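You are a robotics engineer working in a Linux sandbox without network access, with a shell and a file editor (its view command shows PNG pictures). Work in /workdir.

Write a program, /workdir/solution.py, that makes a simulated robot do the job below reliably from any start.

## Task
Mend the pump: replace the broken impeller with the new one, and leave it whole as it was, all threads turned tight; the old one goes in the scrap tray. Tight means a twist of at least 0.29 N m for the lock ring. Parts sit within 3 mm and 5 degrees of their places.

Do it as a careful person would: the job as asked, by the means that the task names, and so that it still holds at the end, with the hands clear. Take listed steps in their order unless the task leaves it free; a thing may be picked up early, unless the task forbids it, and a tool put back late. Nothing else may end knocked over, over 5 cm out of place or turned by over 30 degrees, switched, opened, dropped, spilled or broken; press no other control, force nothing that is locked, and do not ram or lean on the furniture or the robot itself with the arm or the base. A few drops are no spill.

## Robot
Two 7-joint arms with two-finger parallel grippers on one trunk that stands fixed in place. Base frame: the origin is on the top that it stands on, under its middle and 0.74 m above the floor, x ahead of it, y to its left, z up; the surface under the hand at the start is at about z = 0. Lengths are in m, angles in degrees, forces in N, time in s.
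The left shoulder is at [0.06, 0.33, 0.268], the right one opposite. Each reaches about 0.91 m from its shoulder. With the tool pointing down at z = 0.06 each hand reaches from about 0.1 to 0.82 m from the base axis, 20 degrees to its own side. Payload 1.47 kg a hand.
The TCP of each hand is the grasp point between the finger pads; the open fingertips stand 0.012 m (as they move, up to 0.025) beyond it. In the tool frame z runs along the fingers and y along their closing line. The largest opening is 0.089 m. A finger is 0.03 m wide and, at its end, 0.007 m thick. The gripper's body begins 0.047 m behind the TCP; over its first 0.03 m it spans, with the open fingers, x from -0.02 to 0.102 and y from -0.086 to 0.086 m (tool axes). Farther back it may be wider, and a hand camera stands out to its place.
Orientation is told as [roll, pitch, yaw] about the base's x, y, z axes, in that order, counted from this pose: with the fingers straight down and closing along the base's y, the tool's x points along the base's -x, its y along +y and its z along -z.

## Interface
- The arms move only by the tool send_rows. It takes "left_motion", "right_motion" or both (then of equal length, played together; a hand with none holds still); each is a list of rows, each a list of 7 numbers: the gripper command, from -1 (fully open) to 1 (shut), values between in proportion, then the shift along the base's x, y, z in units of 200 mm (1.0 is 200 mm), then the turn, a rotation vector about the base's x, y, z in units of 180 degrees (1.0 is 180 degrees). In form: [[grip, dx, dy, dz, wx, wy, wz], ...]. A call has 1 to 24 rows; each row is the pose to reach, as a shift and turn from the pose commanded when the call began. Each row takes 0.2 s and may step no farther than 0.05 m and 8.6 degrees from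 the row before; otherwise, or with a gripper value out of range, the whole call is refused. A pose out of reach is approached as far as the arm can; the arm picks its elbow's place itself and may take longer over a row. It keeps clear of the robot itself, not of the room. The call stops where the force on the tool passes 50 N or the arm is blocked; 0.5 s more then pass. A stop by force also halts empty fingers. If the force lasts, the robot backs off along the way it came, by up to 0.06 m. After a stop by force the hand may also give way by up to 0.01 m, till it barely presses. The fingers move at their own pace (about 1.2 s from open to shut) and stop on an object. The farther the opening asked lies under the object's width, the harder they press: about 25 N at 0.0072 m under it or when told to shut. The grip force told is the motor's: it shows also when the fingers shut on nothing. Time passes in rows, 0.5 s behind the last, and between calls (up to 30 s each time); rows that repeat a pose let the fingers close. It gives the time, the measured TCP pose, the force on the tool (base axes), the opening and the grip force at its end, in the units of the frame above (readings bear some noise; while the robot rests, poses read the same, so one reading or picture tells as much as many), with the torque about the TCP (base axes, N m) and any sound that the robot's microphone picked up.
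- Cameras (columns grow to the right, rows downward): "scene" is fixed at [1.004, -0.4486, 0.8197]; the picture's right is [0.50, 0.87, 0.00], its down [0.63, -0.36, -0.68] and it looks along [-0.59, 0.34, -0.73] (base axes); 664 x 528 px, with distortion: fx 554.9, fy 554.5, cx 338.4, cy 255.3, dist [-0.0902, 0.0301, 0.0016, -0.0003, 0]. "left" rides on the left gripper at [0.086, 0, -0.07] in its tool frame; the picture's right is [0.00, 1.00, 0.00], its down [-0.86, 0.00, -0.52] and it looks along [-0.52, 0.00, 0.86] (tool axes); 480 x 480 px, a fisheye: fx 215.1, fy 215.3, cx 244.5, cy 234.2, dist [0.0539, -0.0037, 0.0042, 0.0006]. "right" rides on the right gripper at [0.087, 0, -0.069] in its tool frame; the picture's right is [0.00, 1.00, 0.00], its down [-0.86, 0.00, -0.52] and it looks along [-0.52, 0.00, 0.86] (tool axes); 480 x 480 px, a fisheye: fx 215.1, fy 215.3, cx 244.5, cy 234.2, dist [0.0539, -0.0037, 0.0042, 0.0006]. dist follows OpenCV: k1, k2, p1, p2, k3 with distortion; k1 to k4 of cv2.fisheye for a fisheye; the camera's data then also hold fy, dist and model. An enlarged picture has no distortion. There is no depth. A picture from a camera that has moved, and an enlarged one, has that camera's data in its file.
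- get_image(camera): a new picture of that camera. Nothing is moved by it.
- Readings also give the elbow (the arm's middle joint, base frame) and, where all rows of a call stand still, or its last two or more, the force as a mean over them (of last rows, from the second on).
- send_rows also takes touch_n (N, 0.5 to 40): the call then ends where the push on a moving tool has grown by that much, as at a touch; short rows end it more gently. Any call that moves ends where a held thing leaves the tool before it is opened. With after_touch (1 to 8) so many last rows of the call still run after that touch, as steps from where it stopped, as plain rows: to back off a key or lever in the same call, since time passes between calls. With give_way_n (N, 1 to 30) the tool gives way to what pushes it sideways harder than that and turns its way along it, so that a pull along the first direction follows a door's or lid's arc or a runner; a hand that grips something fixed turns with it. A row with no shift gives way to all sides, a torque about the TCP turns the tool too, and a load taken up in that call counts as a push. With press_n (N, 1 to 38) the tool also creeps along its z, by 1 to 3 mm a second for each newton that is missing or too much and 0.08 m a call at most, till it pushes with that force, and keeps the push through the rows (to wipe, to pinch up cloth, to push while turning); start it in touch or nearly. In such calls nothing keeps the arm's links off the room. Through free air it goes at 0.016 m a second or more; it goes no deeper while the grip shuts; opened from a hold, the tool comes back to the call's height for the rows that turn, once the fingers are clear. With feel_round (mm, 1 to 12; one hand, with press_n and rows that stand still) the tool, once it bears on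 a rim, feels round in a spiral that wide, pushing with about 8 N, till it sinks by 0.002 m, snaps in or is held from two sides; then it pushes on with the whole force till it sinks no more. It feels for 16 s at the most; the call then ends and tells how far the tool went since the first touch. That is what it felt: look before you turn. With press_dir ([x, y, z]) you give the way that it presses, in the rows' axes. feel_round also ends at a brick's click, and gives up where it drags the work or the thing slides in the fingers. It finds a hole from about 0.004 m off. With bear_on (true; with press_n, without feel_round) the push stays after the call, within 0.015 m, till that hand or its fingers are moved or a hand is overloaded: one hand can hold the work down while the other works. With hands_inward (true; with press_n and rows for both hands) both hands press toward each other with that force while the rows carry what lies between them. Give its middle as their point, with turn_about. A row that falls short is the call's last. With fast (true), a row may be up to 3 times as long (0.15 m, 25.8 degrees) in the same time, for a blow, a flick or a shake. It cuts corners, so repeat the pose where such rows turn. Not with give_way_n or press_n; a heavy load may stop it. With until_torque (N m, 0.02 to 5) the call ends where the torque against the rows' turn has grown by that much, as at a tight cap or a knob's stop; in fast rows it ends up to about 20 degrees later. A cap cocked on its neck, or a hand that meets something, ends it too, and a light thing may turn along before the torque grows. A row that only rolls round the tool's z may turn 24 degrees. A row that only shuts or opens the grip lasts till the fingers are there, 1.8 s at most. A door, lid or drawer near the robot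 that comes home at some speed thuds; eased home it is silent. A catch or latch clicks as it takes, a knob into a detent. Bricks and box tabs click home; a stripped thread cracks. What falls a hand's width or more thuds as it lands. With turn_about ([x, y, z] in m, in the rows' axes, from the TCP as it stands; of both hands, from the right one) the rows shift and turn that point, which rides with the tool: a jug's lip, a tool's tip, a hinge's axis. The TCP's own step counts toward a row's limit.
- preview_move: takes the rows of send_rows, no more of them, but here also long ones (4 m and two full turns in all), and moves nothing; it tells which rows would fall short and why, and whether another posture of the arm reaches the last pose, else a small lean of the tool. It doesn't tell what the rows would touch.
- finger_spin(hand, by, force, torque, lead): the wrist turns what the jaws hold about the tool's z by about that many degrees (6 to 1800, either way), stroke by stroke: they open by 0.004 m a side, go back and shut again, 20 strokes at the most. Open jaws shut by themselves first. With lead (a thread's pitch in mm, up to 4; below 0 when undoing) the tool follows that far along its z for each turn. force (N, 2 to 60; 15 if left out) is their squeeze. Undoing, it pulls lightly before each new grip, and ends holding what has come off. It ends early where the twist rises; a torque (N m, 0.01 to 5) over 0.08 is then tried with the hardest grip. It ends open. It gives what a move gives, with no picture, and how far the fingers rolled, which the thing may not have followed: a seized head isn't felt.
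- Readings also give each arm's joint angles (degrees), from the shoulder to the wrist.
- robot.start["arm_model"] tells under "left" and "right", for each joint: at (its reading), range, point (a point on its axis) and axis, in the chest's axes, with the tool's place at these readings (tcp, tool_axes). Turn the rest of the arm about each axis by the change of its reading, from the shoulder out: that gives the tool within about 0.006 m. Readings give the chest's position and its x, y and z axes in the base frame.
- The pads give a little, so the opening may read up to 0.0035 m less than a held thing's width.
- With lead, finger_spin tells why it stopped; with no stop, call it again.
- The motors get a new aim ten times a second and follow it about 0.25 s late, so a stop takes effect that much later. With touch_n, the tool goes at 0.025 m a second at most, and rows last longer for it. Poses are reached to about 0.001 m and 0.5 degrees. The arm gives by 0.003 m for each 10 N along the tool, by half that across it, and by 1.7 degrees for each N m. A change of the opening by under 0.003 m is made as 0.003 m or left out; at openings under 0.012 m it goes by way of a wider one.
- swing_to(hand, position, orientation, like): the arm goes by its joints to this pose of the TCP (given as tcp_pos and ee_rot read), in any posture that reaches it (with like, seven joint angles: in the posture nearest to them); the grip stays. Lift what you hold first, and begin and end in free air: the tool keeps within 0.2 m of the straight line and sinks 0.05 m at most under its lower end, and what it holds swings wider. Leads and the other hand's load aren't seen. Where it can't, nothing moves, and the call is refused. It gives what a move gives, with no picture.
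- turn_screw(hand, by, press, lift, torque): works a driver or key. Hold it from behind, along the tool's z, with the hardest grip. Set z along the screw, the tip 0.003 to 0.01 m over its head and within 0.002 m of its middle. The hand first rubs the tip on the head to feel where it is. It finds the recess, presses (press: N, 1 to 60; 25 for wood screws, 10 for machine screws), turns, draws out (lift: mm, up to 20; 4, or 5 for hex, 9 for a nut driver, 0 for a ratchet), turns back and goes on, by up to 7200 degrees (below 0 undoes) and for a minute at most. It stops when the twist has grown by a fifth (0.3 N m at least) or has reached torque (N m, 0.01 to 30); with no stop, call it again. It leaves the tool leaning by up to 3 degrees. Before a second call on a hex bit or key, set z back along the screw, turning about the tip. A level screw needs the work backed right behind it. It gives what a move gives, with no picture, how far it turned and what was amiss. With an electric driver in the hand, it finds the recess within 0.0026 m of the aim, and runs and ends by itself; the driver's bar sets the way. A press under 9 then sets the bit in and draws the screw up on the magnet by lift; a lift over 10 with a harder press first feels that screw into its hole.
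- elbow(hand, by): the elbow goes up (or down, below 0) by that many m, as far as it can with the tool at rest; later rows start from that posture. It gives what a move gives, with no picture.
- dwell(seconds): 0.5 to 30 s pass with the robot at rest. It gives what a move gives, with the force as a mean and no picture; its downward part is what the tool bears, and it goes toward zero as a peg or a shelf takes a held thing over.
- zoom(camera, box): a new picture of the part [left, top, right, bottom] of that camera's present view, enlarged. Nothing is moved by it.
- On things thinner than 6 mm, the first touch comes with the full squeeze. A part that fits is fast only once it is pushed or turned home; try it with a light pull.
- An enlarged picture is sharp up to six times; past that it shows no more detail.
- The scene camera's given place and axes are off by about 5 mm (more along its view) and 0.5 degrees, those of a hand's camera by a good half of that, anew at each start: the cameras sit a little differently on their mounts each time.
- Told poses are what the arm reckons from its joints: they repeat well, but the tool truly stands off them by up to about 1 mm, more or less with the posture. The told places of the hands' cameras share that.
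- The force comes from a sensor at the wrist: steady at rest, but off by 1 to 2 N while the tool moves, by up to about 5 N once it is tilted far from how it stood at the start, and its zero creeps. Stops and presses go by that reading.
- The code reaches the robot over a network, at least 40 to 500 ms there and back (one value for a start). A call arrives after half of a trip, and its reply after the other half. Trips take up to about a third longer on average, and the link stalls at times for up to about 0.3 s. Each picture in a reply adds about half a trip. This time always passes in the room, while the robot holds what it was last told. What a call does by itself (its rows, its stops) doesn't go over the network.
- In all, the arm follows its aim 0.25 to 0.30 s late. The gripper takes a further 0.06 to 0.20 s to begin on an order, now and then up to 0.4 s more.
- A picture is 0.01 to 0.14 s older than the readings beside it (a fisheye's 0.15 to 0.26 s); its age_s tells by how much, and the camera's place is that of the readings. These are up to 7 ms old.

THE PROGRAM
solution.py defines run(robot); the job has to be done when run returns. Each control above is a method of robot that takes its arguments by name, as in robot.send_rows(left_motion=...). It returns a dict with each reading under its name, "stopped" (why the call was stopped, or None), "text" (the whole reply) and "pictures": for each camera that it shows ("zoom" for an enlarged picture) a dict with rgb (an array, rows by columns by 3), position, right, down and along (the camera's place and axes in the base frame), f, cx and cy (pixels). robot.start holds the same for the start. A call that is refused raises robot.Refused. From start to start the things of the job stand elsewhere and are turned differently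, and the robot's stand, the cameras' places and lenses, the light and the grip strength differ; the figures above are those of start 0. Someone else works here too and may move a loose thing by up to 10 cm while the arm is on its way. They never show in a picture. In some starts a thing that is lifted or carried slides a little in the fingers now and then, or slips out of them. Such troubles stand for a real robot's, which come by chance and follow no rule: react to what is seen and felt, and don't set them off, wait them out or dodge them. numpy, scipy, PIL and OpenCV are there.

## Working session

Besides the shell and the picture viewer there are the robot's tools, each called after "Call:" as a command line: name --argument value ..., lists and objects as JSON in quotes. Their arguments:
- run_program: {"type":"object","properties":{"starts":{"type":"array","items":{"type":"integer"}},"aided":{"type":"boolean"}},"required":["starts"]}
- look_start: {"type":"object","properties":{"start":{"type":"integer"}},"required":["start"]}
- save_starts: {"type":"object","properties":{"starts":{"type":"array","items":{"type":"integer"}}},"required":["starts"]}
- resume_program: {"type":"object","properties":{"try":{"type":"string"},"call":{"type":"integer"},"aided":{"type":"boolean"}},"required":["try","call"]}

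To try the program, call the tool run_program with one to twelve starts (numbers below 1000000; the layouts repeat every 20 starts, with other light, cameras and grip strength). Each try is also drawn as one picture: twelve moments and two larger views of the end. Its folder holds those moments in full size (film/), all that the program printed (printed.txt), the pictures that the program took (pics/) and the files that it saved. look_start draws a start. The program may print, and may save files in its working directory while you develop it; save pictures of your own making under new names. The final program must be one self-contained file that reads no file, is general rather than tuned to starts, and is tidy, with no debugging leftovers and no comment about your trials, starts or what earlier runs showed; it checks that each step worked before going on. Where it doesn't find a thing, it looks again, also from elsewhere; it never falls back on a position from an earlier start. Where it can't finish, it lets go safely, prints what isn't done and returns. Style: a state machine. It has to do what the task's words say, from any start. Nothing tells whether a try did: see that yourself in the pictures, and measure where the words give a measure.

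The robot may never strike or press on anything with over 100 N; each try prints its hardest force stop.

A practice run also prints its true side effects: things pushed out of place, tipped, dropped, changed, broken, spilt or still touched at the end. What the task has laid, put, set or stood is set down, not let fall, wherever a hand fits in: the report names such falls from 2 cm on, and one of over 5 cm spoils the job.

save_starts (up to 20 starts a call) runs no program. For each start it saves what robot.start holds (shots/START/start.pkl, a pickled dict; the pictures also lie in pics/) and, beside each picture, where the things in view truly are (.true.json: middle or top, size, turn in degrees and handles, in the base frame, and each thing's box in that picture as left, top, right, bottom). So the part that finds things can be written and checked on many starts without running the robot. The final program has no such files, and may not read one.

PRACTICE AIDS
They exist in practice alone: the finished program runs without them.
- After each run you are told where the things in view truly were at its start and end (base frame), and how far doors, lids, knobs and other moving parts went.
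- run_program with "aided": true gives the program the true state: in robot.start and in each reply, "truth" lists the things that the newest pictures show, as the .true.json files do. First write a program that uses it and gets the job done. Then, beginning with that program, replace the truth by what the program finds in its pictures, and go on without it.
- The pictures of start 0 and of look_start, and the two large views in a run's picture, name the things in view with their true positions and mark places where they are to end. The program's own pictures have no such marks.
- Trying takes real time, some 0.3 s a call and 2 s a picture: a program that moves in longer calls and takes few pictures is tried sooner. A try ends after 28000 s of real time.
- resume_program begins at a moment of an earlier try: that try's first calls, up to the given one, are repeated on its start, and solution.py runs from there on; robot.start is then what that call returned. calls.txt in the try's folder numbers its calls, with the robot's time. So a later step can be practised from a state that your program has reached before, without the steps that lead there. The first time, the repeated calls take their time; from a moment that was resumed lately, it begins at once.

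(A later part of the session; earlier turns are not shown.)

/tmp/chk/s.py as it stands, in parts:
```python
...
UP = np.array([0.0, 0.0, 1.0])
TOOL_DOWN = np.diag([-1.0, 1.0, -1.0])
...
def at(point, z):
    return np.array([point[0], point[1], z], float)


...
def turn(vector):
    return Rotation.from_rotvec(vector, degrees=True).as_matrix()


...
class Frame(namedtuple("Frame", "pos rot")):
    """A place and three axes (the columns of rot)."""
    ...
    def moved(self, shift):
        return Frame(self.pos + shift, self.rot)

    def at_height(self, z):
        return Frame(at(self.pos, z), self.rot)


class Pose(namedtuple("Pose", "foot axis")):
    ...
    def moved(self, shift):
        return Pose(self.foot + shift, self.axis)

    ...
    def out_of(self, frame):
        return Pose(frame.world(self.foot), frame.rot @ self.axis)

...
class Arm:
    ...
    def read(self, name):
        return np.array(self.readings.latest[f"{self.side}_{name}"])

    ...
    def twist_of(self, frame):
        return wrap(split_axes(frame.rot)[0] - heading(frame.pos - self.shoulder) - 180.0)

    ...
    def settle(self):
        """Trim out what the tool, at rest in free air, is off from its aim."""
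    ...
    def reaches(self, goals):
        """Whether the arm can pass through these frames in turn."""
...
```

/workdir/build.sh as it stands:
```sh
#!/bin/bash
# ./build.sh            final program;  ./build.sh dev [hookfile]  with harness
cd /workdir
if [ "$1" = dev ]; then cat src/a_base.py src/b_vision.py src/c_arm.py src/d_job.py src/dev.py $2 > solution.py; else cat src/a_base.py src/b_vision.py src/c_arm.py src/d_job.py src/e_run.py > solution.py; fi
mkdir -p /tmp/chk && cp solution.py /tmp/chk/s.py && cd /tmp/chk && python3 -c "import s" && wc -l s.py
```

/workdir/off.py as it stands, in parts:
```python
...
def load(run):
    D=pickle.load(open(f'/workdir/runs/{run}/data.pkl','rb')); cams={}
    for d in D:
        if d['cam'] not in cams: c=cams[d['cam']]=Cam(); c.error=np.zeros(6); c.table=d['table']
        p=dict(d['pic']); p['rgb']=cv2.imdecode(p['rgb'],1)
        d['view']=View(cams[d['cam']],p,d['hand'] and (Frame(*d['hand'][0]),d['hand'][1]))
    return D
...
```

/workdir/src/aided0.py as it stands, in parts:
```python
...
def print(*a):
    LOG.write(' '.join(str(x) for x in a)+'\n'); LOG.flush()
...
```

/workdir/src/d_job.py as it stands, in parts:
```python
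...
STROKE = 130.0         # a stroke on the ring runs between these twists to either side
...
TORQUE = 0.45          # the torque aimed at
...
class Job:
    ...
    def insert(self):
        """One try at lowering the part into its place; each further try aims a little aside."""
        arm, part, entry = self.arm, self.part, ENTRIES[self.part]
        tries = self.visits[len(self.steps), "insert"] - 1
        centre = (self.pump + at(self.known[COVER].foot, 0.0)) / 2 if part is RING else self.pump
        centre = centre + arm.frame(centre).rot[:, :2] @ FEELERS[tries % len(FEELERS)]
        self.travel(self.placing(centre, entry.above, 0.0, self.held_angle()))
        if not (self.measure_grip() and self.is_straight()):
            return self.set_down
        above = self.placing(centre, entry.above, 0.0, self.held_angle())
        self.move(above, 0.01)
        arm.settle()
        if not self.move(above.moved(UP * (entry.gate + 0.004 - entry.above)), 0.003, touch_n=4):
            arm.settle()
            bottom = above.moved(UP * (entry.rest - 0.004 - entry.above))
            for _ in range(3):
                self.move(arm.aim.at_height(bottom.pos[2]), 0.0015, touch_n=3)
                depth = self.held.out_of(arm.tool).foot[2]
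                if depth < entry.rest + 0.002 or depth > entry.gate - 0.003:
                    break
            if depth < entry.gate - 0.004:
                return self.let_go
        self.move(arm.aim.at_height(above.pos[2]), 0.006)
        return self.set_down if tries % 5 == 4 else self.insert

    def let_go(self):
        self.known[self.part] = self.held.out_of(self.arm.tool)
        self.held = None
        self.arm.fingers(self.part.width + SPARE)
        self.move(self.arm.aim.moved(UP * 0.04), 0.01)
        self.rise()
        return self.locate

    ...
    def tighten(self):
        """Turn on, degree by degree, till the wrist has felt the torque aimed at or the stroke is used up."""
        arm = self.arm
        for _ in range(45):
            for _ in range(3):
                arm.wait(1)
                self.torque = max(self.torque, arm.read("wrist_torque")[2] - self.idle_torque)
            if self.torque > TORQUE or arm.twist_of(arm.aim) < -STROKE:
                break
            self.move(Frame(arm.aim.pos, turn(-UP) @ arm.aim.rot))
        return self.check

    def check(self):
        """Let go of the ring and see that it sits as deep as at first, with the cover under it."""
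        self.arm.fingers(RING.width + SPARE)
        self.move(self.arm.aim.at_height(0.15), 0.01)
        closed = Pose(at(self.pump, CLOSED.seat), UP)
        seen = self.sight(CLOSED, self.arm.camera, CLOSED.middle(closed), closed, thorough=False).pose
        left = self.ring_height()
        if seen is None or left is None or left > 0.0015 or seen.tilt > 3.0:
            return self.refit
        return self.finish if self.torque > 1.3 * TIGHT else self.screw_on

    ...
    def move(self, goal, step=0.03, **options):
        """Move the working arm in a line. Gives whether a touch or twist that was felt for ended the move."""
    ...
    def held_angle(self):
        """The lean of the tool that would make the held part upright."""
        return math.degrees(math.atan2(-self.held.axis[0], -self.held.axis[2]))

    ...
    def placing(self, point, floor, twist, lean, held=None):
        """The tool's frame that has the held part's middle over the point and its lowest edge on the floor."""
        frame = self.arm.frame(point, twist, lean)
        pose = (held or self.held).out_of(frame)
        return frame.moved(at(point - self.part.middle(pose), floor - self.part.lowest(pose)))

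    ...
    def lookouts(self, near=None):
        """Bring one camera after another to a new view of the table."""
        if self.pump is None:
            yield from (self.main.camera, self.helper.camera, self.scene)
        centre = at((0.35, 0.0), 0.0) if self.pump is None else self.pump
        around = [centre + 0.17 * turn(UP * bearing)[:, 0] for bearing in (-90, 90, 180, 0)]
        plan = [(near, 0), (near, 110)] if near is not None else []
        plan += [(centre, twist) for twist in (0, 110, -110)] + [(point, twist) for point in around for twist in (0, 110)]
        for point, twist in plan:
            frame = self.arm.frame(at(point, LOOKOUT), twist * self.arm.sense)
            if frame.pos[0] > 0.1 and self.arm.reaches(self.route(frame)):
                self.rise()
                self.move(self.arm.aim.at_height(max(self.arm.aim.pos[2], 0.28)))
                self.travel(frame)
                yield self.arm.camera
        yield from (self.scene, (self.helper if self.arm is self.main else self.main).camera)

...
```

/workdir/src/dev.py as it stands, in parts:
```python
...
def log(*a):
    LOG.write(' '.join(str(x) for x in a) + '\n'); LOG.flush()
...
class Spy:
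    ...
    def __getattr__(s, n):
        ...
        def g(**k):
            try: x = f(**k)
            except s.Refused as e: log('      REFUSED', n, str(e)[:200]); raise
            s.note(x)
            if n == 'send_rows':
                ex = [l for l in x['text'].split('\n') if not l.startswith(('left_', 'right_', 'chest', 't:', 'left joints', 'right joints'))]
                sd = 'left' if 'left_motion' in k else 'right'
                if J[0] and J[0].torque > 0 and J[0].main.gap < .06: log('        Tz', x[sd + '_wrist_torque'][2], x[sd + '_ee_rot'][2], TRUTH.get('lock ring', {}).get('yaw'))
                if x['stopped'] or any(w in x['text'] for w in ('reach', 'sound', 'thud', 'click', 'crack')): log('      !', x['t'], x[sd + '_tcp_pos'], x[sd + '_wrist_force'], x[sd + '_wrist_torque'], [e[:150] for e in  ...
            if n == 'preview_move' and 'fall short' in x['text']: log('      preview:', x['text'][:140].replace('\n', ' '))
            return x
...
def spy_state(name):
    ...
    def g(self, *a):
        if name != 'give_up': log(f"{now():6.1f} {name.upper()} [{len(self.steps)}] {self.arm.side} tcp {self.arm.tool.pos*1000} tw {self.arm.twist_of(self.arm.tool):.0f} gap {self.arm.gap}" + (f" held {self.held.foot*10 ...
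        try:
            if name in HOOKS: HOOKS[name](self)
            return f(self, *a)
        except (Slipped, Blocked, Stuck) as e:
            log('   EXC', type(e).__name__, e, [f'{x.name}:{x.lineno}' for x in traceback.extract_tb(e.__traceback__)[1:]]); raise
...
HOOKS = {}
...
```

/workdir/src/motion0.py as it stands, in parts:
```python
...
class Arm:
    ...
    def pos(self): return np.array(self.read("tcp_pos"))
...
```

```bash
cd /workdir && for s in 0 1 7 15 17; do echo == $s; grep -A40 "TIGHTEN" runs/021_start$s/log.txt | grep "Tz\|tighten\|ring_height" | awk '{printf "%s %s/%s | ", $1=="Tz"?"":$1, $2, $4}'; echo; done; grep -n "RECOVER\|BACK_OFF\|EXC" runs/021_start0/log.txt
```

```text
== 0
 0.16/-176.0 |  0.02/-176.0 |  0.29/-177.0 |  0.11/-177.0 |  0.06/-177.0 |  0.04/-177.0 |  0.34/-177.0 |  0.2/-177.0 |  0.1/-177.0 |  -0.02/-177.0 |  0.39/-177.0 |  0.15/-177.0 |  0.01/-177.0 |  -0.03/-177.0 |  0.34/-177.0 |  0.15/-177.0 |  0.05/-177.0 |  -0.04/-177.0 |  0.27/-177.0 |  0.12/-177.0 |  0.05/-177.0 |  0.02/-177.0 |  0.33/-177.0 |  0.09/-177.0 |  -0.03/-177.0 |  -0.12/-177.0 |  0.12/-177.0 |  -0.04/-177.0 |  -0.11/-177.0 |  -0.14/-177.0 |  0.24/-177.0 |  0.02/-177.0 |  -0.08/-177.0 |  -0.19/-177.0 |  0.07/-177.0 |  0.02/-177.0 |  -0.13/-177.0 |  -0.15/-177.0 |  0.22/-177.0 |  -0.04/-177.0 | 
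== 1
 0.3/176.0 |  0.23/176.0 |  0.25/176.0 |  0.17/176.0 |  0.34/176.0 |  0.21/176.0 |  0.21/176.0 |  0.13/175.0 |  0.26/175.0 |  0.33/175.0 |  0.13/175.0 |  0.13/175.0 |  0.32/175.0 |  0.3/175.0 |  0.15/175.0 |  0.21/175.0 |  0.49/175.0 |  0.35/175.0 |  0.28/175.0 |  0.25/175.0 |  0.44/174.0 |  0.32/174.0 |  0.24/174.0 |  0.22/174.0 |  0.33/174.0 |  0.2/174.0 |  0.23/174.0 |  0.16/174.0 |  0.39/174.0 |  0.42/174.0 |  0.31/174.0 |  0.17/174.0 |  0.46/174.0 |  0.31/174.0 |  0.24/174.0 |  0.21/174.0 |  0.31/174.0 |  0.29/174.0 |  0.16/174.0 |  0.16/174.0 | 
== 7
 0.16/-131.0 |  0.12/-131.0 |  0.29/-132.0 |  0.23/-132.0 |  0.19/-132.0 |  0.17/-132.0 |  0.37/-132.0 |  0.25/-132.0 |  0.39/-133.0 |  0.36/-133.0 |  0.57/-133.0 |  0.23/-133.0 |  0.19/-133.0 |  0.2/-133.0 |  0.6/-133.0 |  0.52/-134.0 |  0.46/-134.0 |  0.48/-134.0 | tighten torque/ring |  -0.02/-134.0 | ring_height 0.05/ | 
== 15
 0.03/12.0 |  0.14/12.0 |  0.3/12.0 |  0.19/12.0 |  0.21/12.0 |  0.18/12.0 |  0.09/11.0 |  0.24/11.0 |  0.2/11.0 |  0.26/11.0 |  0.16/11.0 |  0.09/11.0 |  0.13/11.0 |  0.02/10.0 |  0.48/10.0 |  0.39/10.0 |  0.2/10.0 |  0.15/10.0 |  0.25/9.0 |  0.21/9.0 |  0.36/9.0 |  0.28/9.0 |  0.6/9.0 |  0.46/9.0 |  0.47/8.0 |  0.2/8.0 | tighten torque/ring |  -0.01/8.0 | ring_height -0.04/ | 
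== 17
 -0.1/41.0 |  0.02/41.0 |  0.22/40.0 |  -0.01/40.0 |  -0.05/40.0 |  -0.16/40.0 |  0.24/40.0 |  0.03/40.0 |  -0.1/40.0 |  -0.13/40.0 |  0.22/40.0 |  0.05/40.0 |  -0.13/40.0 |  -0.2/40.0 |  0.12/40.0 |  -0.06/40.0 |  -0.11/40.0 |  -0.27/40.0 |  0.24/40.0 |  0.11/40.0 |  -0.02/40.0 |  -0.08/40.0 |  0.15/40.0 |  -0.06/40.0 |  -0.1/40.0 |  -0.2/40.0 |  0.08/40.0 |  -0.01/40.0 |  -0.15/40.0 |  -0.2/40.0 |  0.22/40.0 |  -0.01/40.0 |  0.0/40.0 |  -0.17/40.0 |  0.08/40.0 |  0.09/40.0 |  0.07/40.0 |  0.05/40.0 |  0.11/40.0 |  0.27/40.0 | 
92:   EXC Slipped  ['lift:887', 'move:1055']
93: 499.1 RECOVER [2] right tcp [ 338.8 -250.   189.4] tw 0 gap 0.0 held [-0.3 -0.1 45.9] ang -0.1
94: 502.0 BACK_OFF [2] right tcp [ 338.8 -250.   189.4] tw -0 gap 0.0
```

```bash
cd /workdir && sed -n 84,116p runs/021_start0/log.txt | cut -c1-260; echo; grep -v "fit#" runs/021_start17/log.txt | awk '/LOCATE \[3\]/,/LOCATE \[2\]/' | cut -c1-200
```

```text
 449.7 LOCATE [2] right tcp [550.4 -75.1 189.6] tw -0 gap 0.031
    fit#27 cover right n1 sc 0.92 mid [ 338.4 -249.9   22.7] tilt 0.2 ERR [-1.6  0.1 -0.3] ttilt 0 (0.2s)
 459.2 GRASP [2] right tcp [ 339.1 -249.7  329.9] tw 0 gap 0.031
    choose_grip right (0, 0)
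    fit#28 cover right n1 sc 0.93 mid [ 339.4 -250.2   22.8] tilt 0.2 ERR [-0.6 -0.2 -0.2] ttilt 0 (0.2s)
    fit#29 cover right n1 sc 0.97 mid [ 339.7 -250.    23.1] tilt 0.1 ERR [-0.3 -0.   0.1] ttilt 0 (0.2s)
 493.1 LIFT [2] right tcp [ 339.9 -249.9   46. ] tw 0 gap 0.0238
      ! 499.1 [0.3388, -0.25, 0.1894] [-0.3, -0.1, -0.6] [0.01, -0.03, -0.01] ['heard: thud', 'stopped in row 6 (right hand): the held thing left the tool; the commanded pose is now the measured one']
   EXC Slipped  ['lift:887', 'move:1055']
 499.1 RECOVER [2] right tcp [ 338.8 -250.   189.4] tw 0 gap 0.0 held [-0.3 -0.1 45.9] ang -0.1
 502.0 BACK_OFF [2] right tcp [ 338.8 -250.   189.4] tw -0 gap 0.0
 504.1 LOCATE [2] right tcp [ 338.8 -250.   189.3] tw 0 gap 0.0432
    fit#30 cover right n1 sc 0.85 mid [ 349.2 -283.2   22.7] tilt 0.2 ERR [-0.8  0.8 -0.3] ttilt 0 (0.2s)
 505.2 GRASP [2] right tcp [ 338.8 -250.   189.4] tw 0 gap 0.0432
    choose_grip right (0, 0)
    fit#31 cover right n1 sc 0.92 mid [ 349.7 -283.8   23.1] tilt 0.1 ERR [-0.3  0.2  0.1] ttilt 0 (0.2s)
    fit#32 cover right n1 sc 0.96 mid [ 349.9 -283.9   23.1] tilt 0.1 ERR [-0.1  0.1  0.1] ttilt 0 (0.2s)
 537.9 LIFT [2] right tcp [ 349.7 -284.    46.3] tw 0 gap 0.0248
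 544.1 INSPECT [2] right tcp [ 349.4 -283.9  190.3] tw 0 gap 0.0248 held [ 0.2  0.  46.2] ang 0.0
    fit#33 cover right n1 sc 0.97 mid [ 349.9 -283.5  166.6] tilt 0.1 ERR [-0.1  0.5 -0.4] ttilt 0 (0.2s)
    measure_grip True [ 0.6 -0.4 46.5] 0.0
 545.2 INSERT [2] right tcp [ 349.4 -284.1  190.1] tw 0 gap 0.0248 held [ 0.6 -0.4 46.5] ang 0.0
    fit#34 cover right n1 sc 0.94 mid [549.  -74.7 144.1] tilt 0.4 ERR [-0.   0.3  0.1] ttilt 0 (0.2s)
    measure_grip True [ 0.4 -0.5 46.7] 0.1
      ! 574.4 [0.5497, -0.0758, 0.1316] [0.4, -0.3, 0.1] [0.05, 0.03, 0.01] ["stopped in row 10 (right hand): the force on the tool changed by as much as was asked; the commanded pose now lies on the row's line, as far along as "]
 574.4 LET_GO [2] right tcp [549.7 -75.8 131.6] tw 0 gap 0.0248 held [ 0.4 -0.5 46.7] ang 0.1
 579.5 LOCATE [2] right tcp [549.1 -75.8 189.8] tw 0 gap 0.0428
    fit#35 cover right n1 sc 0.87 mid [549.7 -75.2 107.9] tilt 0.1 ERR [-0.3 -0.2 -0.1] ttilt 0 (0.2s)
 580.7 LOCATE [1] right tcp [549.1 -75.9 189.6] tw 0 gap 0.0428
    fit#36 lock ring right n1 sc 0.89 mid [ 467.7 -211.1    5.4] tilt 2.3 ERR [-2.3 -0.1 -4.6] ttilt 0 (0.2s)
 589.5 GRASP [1] right tcp [ 470.1 -211.6  330.7] tw 0 gap 0.0428
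    choose_grip right (0, 0)
    fit#37 lock ring right n1 sc 0.98 mid [ 469.3 -211.3    9.6] tilt 0.3 ERR [-0.7 -0.3 -0.4] ttilt 0 (0.2s)

 332.3 LOCATE [3] left tcp [226.5 312.3 190.6] tw 0 gap 0.0308
 340.7 GRASP [3] left tcp [225.7  51.  329.7] tw 0 gap 0.0308
      preview: left hand would fall short: row 4, 5 (row 4: the arm would meet the other arm; short by 0.046 m and 0.0 degrees; no clear posture reaches th
      preview: left hand would fall short: row 4, 5 (row 4: the arm would meet the other arm; short by 0.056 m and 0.0 degrees; no clear posture reaches th
      preview: left hand would fall short: row 4, 5 (row 4: the arm would meet the other arm; short by 0.095 m and 0.0 degrees; no clear posture reaches th
      preview: left hand would fall short: row 4, 5 (row 4: the arm would meet the other arm; short by 0.097 m and 0.0 degrees; no clear posture reaches th
      preview: left hand would fall short: row 3, 4, 5 (row 3: the arm would meet the other arm; short by 0.007 m and 2.0 degrees; no clear posture reaches
      preview: left hand would fall short: row 5, 6 (row 5: the arm would meet the other arm; short by 0.095 m and 0.0 degrees; no clear posture reaches th
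      preview: left hand would fall short: row 3, 4, 5 (row 3: the arm would meet the other arm; short by 0.01 m and 2.0 degrees; no clear posture reaches 
      preview: left hand would fall short: row 4, 5 (row 4: the arm would meet the other arm; short by 0.065 m and 0.0 degrees; no clear posture reaches th
      preview: left hand would fall short: row 4, 5 (row 4: the arm would meet the other arm; short by 0.058 m and 0.0 degrees; no clear posture reaches th
    choose_grip left (120, 22)
 373.2 LIFT [3] left tcp [  79.2 -176.3   75.5] tw 120 gap 0.012
 378.8 INSPECT [3] left tcp [  79.3 -176.4  189.9] tw 120 gap 0.012 held [29.  -0.2 70. ] ang 22.7
    measure_grip True [28.6 -0.8 70. ] 21.8
 379.7 SET_DOWN [3] left tcp [  79.2 -176.5  189.7] tw 120 gap 0.012 held [28.6 -0.8 70. ] ang 21.8
    measure_grip True [28.7 -1.  70.1] 21.9
      ! 398.3 [0.3707, 0.2296, 0.0749] [0.2, 0.1, 0.7] [0.02, 0.03, -0.02] ["stopped in row 6 (left hand): the force on the tool changed by as much as was asked; the commanded pose now lies on the row
 398.3 LET_GO [3] left tcp [370.7 229.6  74.9] tw 60 gap 0.012 held [28.7 -1.  70.1] ang 21.9
 403.4 LOCATE [3] left tcp [370.  229.  190.4] tw 60 gap 0.0308
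 404.4 GRASP [3] left tcp [370.1 228.9 190.2] tw 60 gap 0.0308
    choose_grip left (30, 0)
 433.5 LIFT [3] left tcp [369.9 230.2  76.1] tw 30 gap 0.012
 439.1 INSPECT [3] left tcp [370.3 230.6 190. ] tw 30 gap 0.012 held [ 0.1  0.8 77.1] ang 0.5
    measure_grip True [-0.5 -0.3 76.6] 0.1
 440.2 INSERT [3] left tcp [370.2 230.5 189.9] tw 30 gap 0.012 held [-0.5 -0.3 76.6] ang 0.1
    measure_grip True [-0.8  0.5 76.4] 0.2
      ! 470.6 [0.2259, 0.0492, 0.1165] [-0.2, 0.4, 1.0] [0.03, -0.01, 0.02] ["stopped in row 5 (left hand): the force on the tool changed by as much as was asked; the commanded pose now lies on the ro
 470.6 LET_GO [3] left tcp [225.9  49.2 116.5] tw -0 gap 0.012 held [-0.8  0.5 76.4] ang 0.2
 475.3 LOCATE [3] left tcp [226.1  49.7 190.5] tw -0 gap 0.0308
 476.3 LOCATE [2] left tcp [226.2  49.7 190.3] tw -0 gap 0.0308
```

View /workdir/runs/021_start17/film.png

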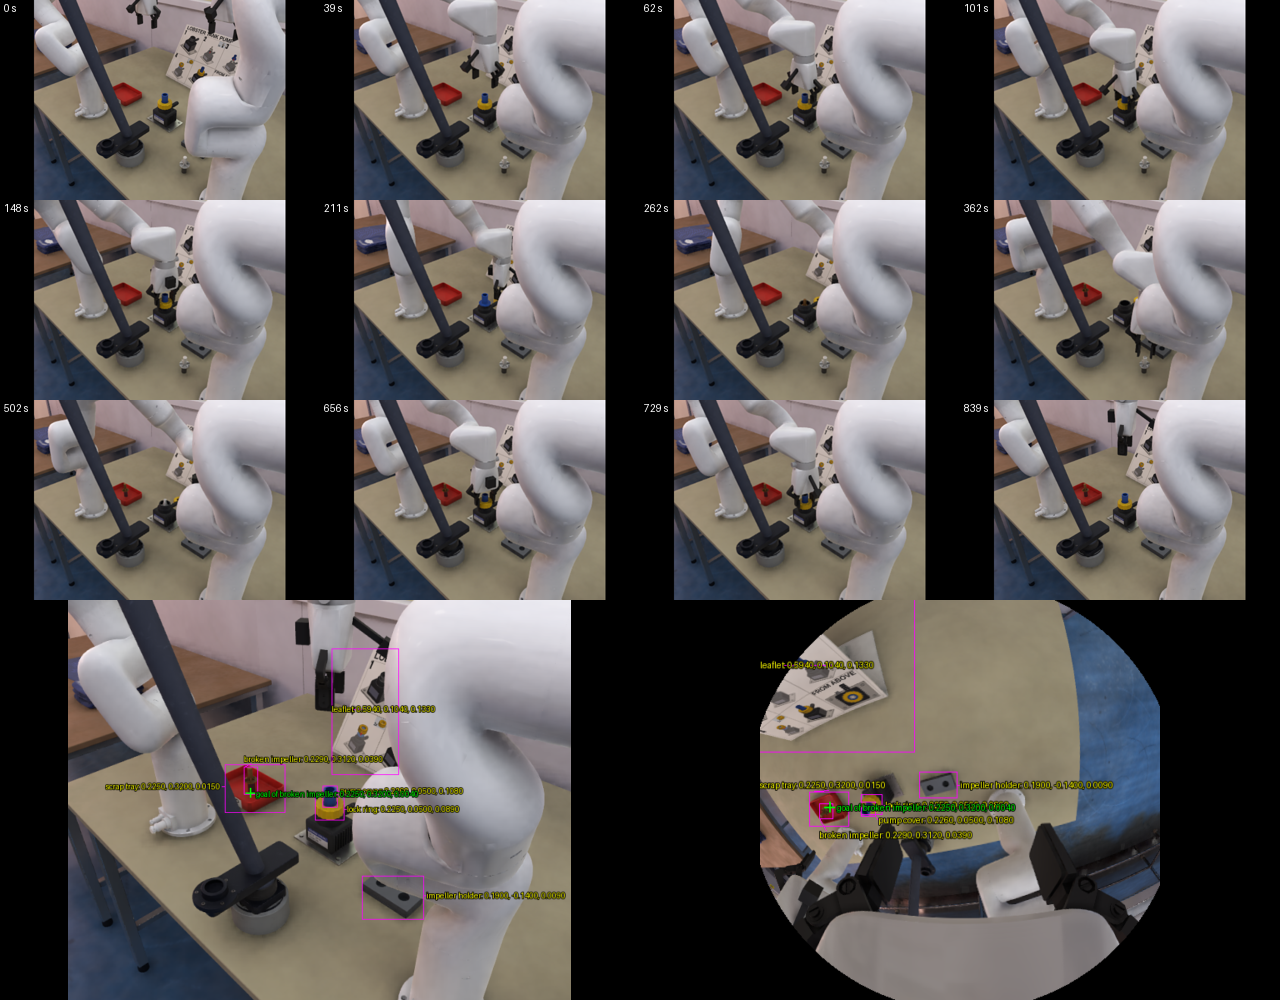

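```bash
cd /workdir && python3 - <<'EOF'
import pickle, cv2, numpy as np
D=pickle.load(open('runs/021_start0/data.pkl','rb'))
idx=[i for i,d in enumerate(D) if d['name'] in('pump cover','new impeller')]
print(idx)
ims=[]
for i in [13,14,15,22,24,25,26,29,33,34,35,36][:12]:
    im=cv2.imdecode(D[i]['pic']['rgb'],1); im=cv2.resize(im,(400,400)); cv2.putText(im,f"{i} {D[i]['name']}",(5,20),0,.6,(0,0,255),2); ims.append(im)
cv2.imwrite('view/a.png',np.vstack([np.hstack(ims[k:k+4]) for k in (0,4,8)]))
EOF
```

```text
[13, 14, 15, 16, 21, 22, 23, 24, 25, 26, 27, 28, 29, 30, 31, 32, 33, 34, 35]
```

View /workdir/view/a.png

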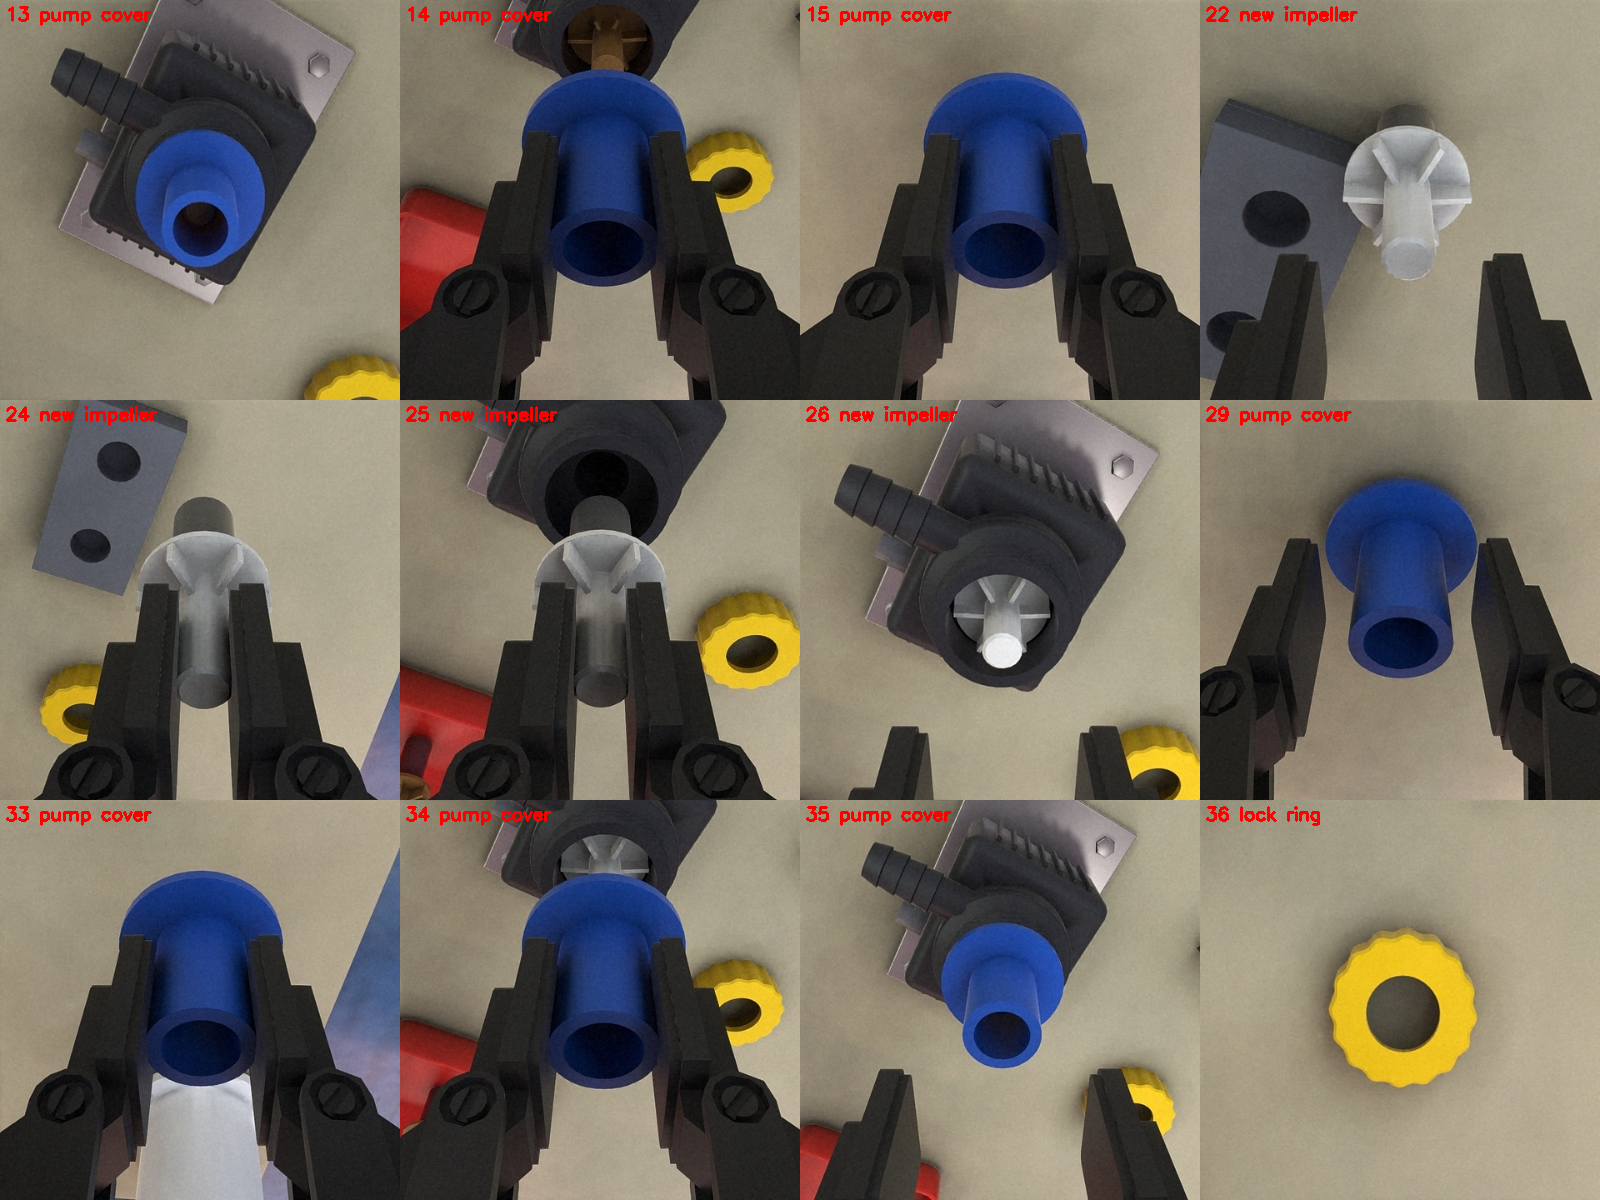

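```bash
cd /workdir && python3 - <<'EOF'
p='src/d_job.py'; s=open(p).read()
old=s[s.index("        above = self.placing(centre, entry.above, 0.0, self.held_angle())\n"):s.index("    def let_go(self):")]
new='''        above = self.placing(centre, entry.above, 0.0, self.held_angle())
        self.move(above, 0.01)
        arm.settle()
        for height in entry.gate + np.array([0.016, 0.012, 0.008, 0.005, 0.002]):
            foot = self.held.out_of(arm.tool).foot
            if self.move(arm.aim.moved(at(0.6 * (centre - foot), height - foot[2])), 0.003, touch_n=4):
                break
        else:
            for _ in range(3):
                self.move(arm.aim.at_height(above.pos[2] - entry.above + entry.rest - 0.004), 0.0015, touch_n=3)
                depth = self.held.out_of(arm.tool).foot[2]
                if depth < entry.rest + 0.002 or depth > entry.gate - 0.003:
                    break
            if depth < entry.gate - 0.004:
                return self.let_go
        self.move(arm.aim.at_height(above.pos[2]), 0.006)
        return self.set_down if tries % 5 == 4 else self.insert

'''
s=s.replace(old,new)
old=s[s.index("        for _ in range(45):\n"):s.index("    def check(self):")]
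new='''        for _ in range(60):
            self.move(Frame(arm.aim.pos, turn(-UP) @ arm.aim.rot))
            self.torque = max(self.torque, arm.read("wrist_torque")[2] - self.idle_torque)
            if self.torque > TORQUE or arm.twist_of(arm.aim) < -STROKE:
                break
        return self.check

'''
s=s.replace(old,new)
s=s.replace('''                self.move(self.arm.aim.at_height(max(self.arm.aim.pos[2], 0.28)))
''','''                raised = self.arm.aim.at_height(0.28)
                if self.arm.aim.pos[2] < 0.27 and self.arm.reaches([raised]):
                    self.move(raised)
''')
open(p,'w').write(s)
p='src/dev.py'; s=open(p).read()
s=s.replace("""                if x['stopped'] or any(""","""                if J[0] and J[0].held is not None and 'touch_n' in k and J[0].state == 'insert':
                    rot = Rotation.from_euler('xyz', x[sd + '_ee_rot'], degrees=True).as_matrix() @ TOOL_DOWN
                    log('        foot', (J[0].held.out_of(Frame(np.array(x[sd + '_tcp_pos']), rot)).foot - J[0].pump) * 1000)
                if x['stopped'] or any(""")
s=s.replace("        try:\n            if name in HOOKS","        self.state = name\n        try:\n            if name in HOOKS")
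open(p,'w').write(s)
EOF
./build.sh dev
```

```text
1435 s.py
```

Call:
run_program --starts '[16,2,4,5,6,8,9,10]' --aided true

```text
start 16: the program ran to its end; ended at 874 s after 679 calls; force stops 0; side effects: none; picture: runs/022_start16/film.png
truly, at the start (base frame, m): new impeller middle [0.427, 0.241, 0.035], turned -45.0 degrees; pump cover middle [0.45, 0.075, 0.108], turned 180.0 degrees; lock ring middle [0.45, 0.075, 0.089], turned 180.0 degrees; pump scrap top [0.72, 0.075, 0.004], turned 180.0 degrees; leaflet middle [0.478, -0.282, 0.133], turned -163.0 degrees; impeller holder middle [0.371, 0.21, 0.009], turned -147.0 degrees
truly, at the end (base frame, m): pump cover middle [0.45, 0.075, 0.108], turned 131.0 degrees; lock ring middle [0.45, 0.075, 0.089], turned -57.0 degrees; broken impeller middle [0.707, 0.079, 0.039], turned -170.0 degrees; pump scrap top [0.72, 0.075, 0.004], turned 180.0 degrees; impeller holder middle [0.371, 0.21, 0.009], turned -147.0 degrees; leaflet middle [0.478, -0.282, 0.133], turned -163.0 degrees; scrap tray middle [0.72, 0.075, 0.015], turned 180.0 degrees
The pump is mended; its lock ring was turned tight with 0.50 N m.
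{'grasp': 8, 'set_down': 3, 'insert': 11, 'screw_on': 5, 'recover': 1, 'back_off': 2}

start 2: the program ran to its end; ended at 748 s after 506 calls; force stops 0; side effects: none; picture: runs/022_start2/film.png
truly, at the start (base frame, m): new impeller middle [0.153, -0.068, 0.035], turned 30.0 degrees; pump cover middle [0.275, 0.05, 0.108], turned -90.0 degrees; lock ring middle [0.275, 0.05, 0.089], turned -90.0 degrees; broken impeller middle [0.275, 0.05, 0.075], turned -90.0 degrees; pump scrap top [0.275, 0.32, 0.004], turned -90.0 degrees; leaflet middle [0.607, 0.079, 0.133], turned -101.0 degrees; scrap tray middle [0.275, 0.32, 0.015], turned -90.0 degrees
truly, at the end (base frame, m): pump cover middle [0.275, 0.05, 0.108], turned -84.0 degrees; lock ring middle [0.275, 0.05, 0.089], turned 2.0 degrees; broken impeller middle [0.276, 0.312, 0.039], turned -43.0 degrees; pump scrap top [0.275, 0.32, 0.004], turned -90.0 degrees; impeller holder middle [0.147, -0.135, 0.009], turned -119.0 degrees; leaflet middle [0.607, 0.079, 0.133], turned -101.0 degrees; scrap tray middle [0.275, 0.32, 0.015], turned -90.0 degrees
The pump is mended; its lock ring was turned tight with 0.54 N m.
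{'grasp': 6, 'set_down': 2, 'insert': 6, 'screw_on': 5}

start 4: the program ran to its end; ended at 657 s after 476 calls; force stops 0; side effects: none; picture: runs/022_start4/film.png
truly, at the start (base frame, m): new impeller middle [0.121, -0.143, 0.035], turned 158.0 degrees; pump cover middle [0.225, 0.0, 0.108], turned -90.0 degrees; lock ring middle [0.225, 0.0, 0.089], turned -90.0 degrees; pump scrap top [0.225, 0.27, 0.004], turned -90.0 degrees; leaflet middle [0.539, 0.013, 0.133], turned -108.0 degrees; scrap tray middle [0.225, 0.27, 0.015], turned -90.0 degrees; impeller holder middle [0.19, -0.19, 0.009], turned -90.0 degrees
truly, at the end (base frame, m): pump cover middle [0.225, 0.0, 0.108], turned -88.0 degrees; lock ring middle [0.225, 0.0, 0.089], turned -97.0 degrees; broken impeller middle [0.228, 0.262, 0.039], turned -48.0 degrees; pump scrap top [0.225, 0.27, 0.004], turned -90.0 degrees; impeller holder middle [0.19, -0.19, 0.009], turned -90.0 degrees; leaflet middle [0.539, 0.013, 0.133], turned -108.0 degrees; scrap tray middle [0.225, 0.27, 0.015], turned -90.0 degrees
The pump is mended; its lock ring was turned tight with 0.47 N m.
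{'grasp': 6, 'set_down': 2, 'insert': 3, 'screw_on': 5}

start 5: the program ran to its end; ended at 696 s after 484 calls; force stops 0; side effects: none; picture: runs/022_start5/film.png
truly, at the start (base frame, m): new impeller middle [0.218, -0.072, 0.035], turned 117.0 degrees; pump cover middle [0.275, 0.1, 0.108], turned -90.0 degrees; lock ring middle [0.275, 0.1, 0.089], turned -90.0 degrees; broken impeller middle [0.275, 0.1, 0.075], turned -90.0 degrees; pump scrap top [0.275, 0.37, 0.004], turned -90.0 degrees; scrap tray middle [0.275, 0.37, 0.015], turned -90.0 degrees; leaflet middle [0.488, 0.224, 0.133], turned -89.0 degrees; impeller holder middle [0.262, -0.07, 0.009], turned -124.0 degrees
truly, at the end (base frame, m): pump cover middle [0.275, 0.1, 0.108], turned -88.0 degrees; lock ring middle [0.275, 0.1, 0.089], turned -1.0 degrees; broken impeller middle [0.275, 0.362, 0.039], turned -5.0 degrees; pump scrap top [0.275, 0.37, 0.004], turned -90.0 degrees; leaflet middle [0.488, 0.224, 0.133], turned -89.0 degrees; impeller holder middle [0.262, -0.07, 0.009], turned -124.0 degrees; scrap tray middle [0.275, 0.37, 0.015], turned -90.0 degrees
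The pump is mended; its lock ring was turned tight with 0.57 N m.
{'grasp': 7, 'set_down': 2, 'insert': 3, 'screw_on': 5, 'back_off': 1}

start 6: the program ran to its end; ended at 776 s after 505 calls; force stops 0; side effects: none; picture: runs/022_start6/film.png
truly, at the start (base frame, m): new impeller middle [0.661, -0.285, 0.035], turned 0.0 degrees; pump cover middle [0.55, -0.075, 0.108], turned 0.0 degrees; lock ring middle [0.55, -0.075, 0.089], turned 0.0 degrees; pump scrap top [0.28, -0.075, 0.004], turned 0.0 degrees; scrap tray middle [0.28, -0.075, 0.015], turned 0.0 degrees
truly, at the end (base frame, m): new impeller middle [0.55, -0.075, 0.075], turned 22.0 degrees; pump cover middle [0.55, -0.075, 0.108], turned 2.0 degrees; lock ring middle [0.55, -0.075, 0.089], turned 103.0 degrees; broken impeller middle [0.283, -0.073, 0.039], turned -104.0 degrees; pump scrap top [0.28, -0.075, 0.004], turned 0.0 degrees; impeller holder middle [0.74, -0.11, 0.009], turned 0.0 degrees; scrap tray middle [0.28, -0.075, 0.015], turned 0.0 degrees
The pump is mended; its lock ring was turned tight with 0.55 N m.
{'grasp': 7, 'set_down': 2, 'insert': 3, 'screw_on': 5, 'recover': 1, 'back_off': 1}

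start 8: the program ran to its end; ended at 969 s after 599 calls; force stops 0; side effects: none; picture: runs/022_start8/film.png
truly, at the start (base frame, m): new impeller middle [0.387, 0.033, 0.035], turned -13.0 degrees; pump cover middle [0.275, 0.1, 0.108], turned -90.0 degrees; lock ring middle [0.275, 0.1, 0.089], turned -90.0 degrees; broken impeller middle [0.275, 0.1, 0.075], turned -90.0 degrees; pump scrap top [0.275, 0.37, 0.004], turned -90.0 degrees; scrap tray middle [0.275, 0.37, 0.015], turned -90.0 degrees; impeller holder middle [0.24, -0.09, 0.009], turned -90.0 degrees
truly, at the end (base frame, m): pump cover middle [0.275, 0.1, 0.108], turned -18.0 degrees; lock ring middle [0.275, 0.1, 0.089], turned -78.0 degrees; broken impeller middle [0.279, 0.362, 0.039], turned -35.0 degrees; pump scrap top [0.275, 0.37, 0.004], turned -90.0 degrees; impeller holder middle [0.24, -0.09, 0.009], turned -90.0 degrees; scrap tray middle [0.275, 0.37, 0.015], turned -90.0 degrees
The pump is mended; its lock ring was turned tight with 0.49 N m.
{'grasp': 12, 'set_down': 3, 'insert': 4, 'screw_on': 5, 'recover': 2, 'back_off': 6}

start 9: the program ran to its end; ended at 643 s after 469 calls; force stops 0; side effects: none; picture: runs/022_start9/film.png
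truly, at the start (base frame, m): new impeller middle [0.439, -0.04, 0.035], turned -122.0 degrees; pump cover middle [0.55, -0.075, 0.108], turned 0.0 degrees; lock ring middle [0.55, -0.075, 0.089], turned 0.0 degrees; pump scrap top [0.28, -0.075, 0.004], turned 0.0 degrees; scrap tray middle [0.28, -0.075, 0.015], turned 0.0 degrees; leaflet middle [0.677, 0.205, 0.133], turned -14.0 degrees
truly, at the end (base frame, m): new impeller middle [0.55, -0.074, 0.075], turned -131.0 degrees; pump cover middle [0.549, -0.075, 0.108], turned 5.0 degrees; lock ring middle [0.55, -0.075, 0.089], turned 92.0 degrees; broken impeller middle [0.287, -0.073, 0.039], turned 21.0 degrees; pump scrap top [0.28, -0.075, 0.004], turned 0.0 degrees; impeller holder middle [0.74, -0.11, 0.009], turned 0.0 degrees; leaflet middle [0.677, 0.205, 0.133], turned -14.0 degrees; scrap tray middle [0.28, -0.075, 0.015], turned 0.0 degrees
The pump is mended; its lock ring was turned tight with 0.53 N m.
{'grasp': 6, 'set_down': 2, 'insert': 3, 'screw_on': 5}

start 10: the program ran to its end; ended at 768 s after 483 calls; force stops 0; side effects: none; picture: runs/022_start10/film.png
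truly, at the start (base frame, m): new impeller middle [0.148, 0.019, 0.035], turned -154.0 degrees; pump cover middle [0.275, 0.1, 0.108], turned -90.0 degrees; lock ring middle [0.275, 0.1, 0.089], turned -90.0 degrees; pump scrap top [0.275, 0.37, 0.004], turned -90.0 degrees; leaflet middle [0.504, -0.019, 0.133], turned -96.0 degrees; scrap tray middle [0.275, 0.37, 0.015], turned -90.0 degrees; impeller holder middle [0.24, -0.09, 0.009], turned -90.0 degrees
truly, at the end (base frame, m): pump cover middle [0.275, 0.1, 0.108], turned -176.0 degrees; lock ring middle [0.275, 0.1, 0.089], turned -3.0 degrees; broken impeller middle [0.276, 0.361, 0.039], turned 25.0 degrees; pump scrap top [0.275, 0.37, 0.004], turned -90.0 degrees; leaflet middle [0.504, -0.019, 0.133], turned -96.0 degrees; impeller holder middle [0.24, -0.09, 0.009], turned -90.0 degrees; scrap tray middle [0.275, 0.37, 0.015], turned -90.0 degrees
The pump is mended; its lock ring was turned tight with 0.64 N m.
{'grasp': 6, 'set_down': 2, 'insert': 4, 'screw_on': 5}
```

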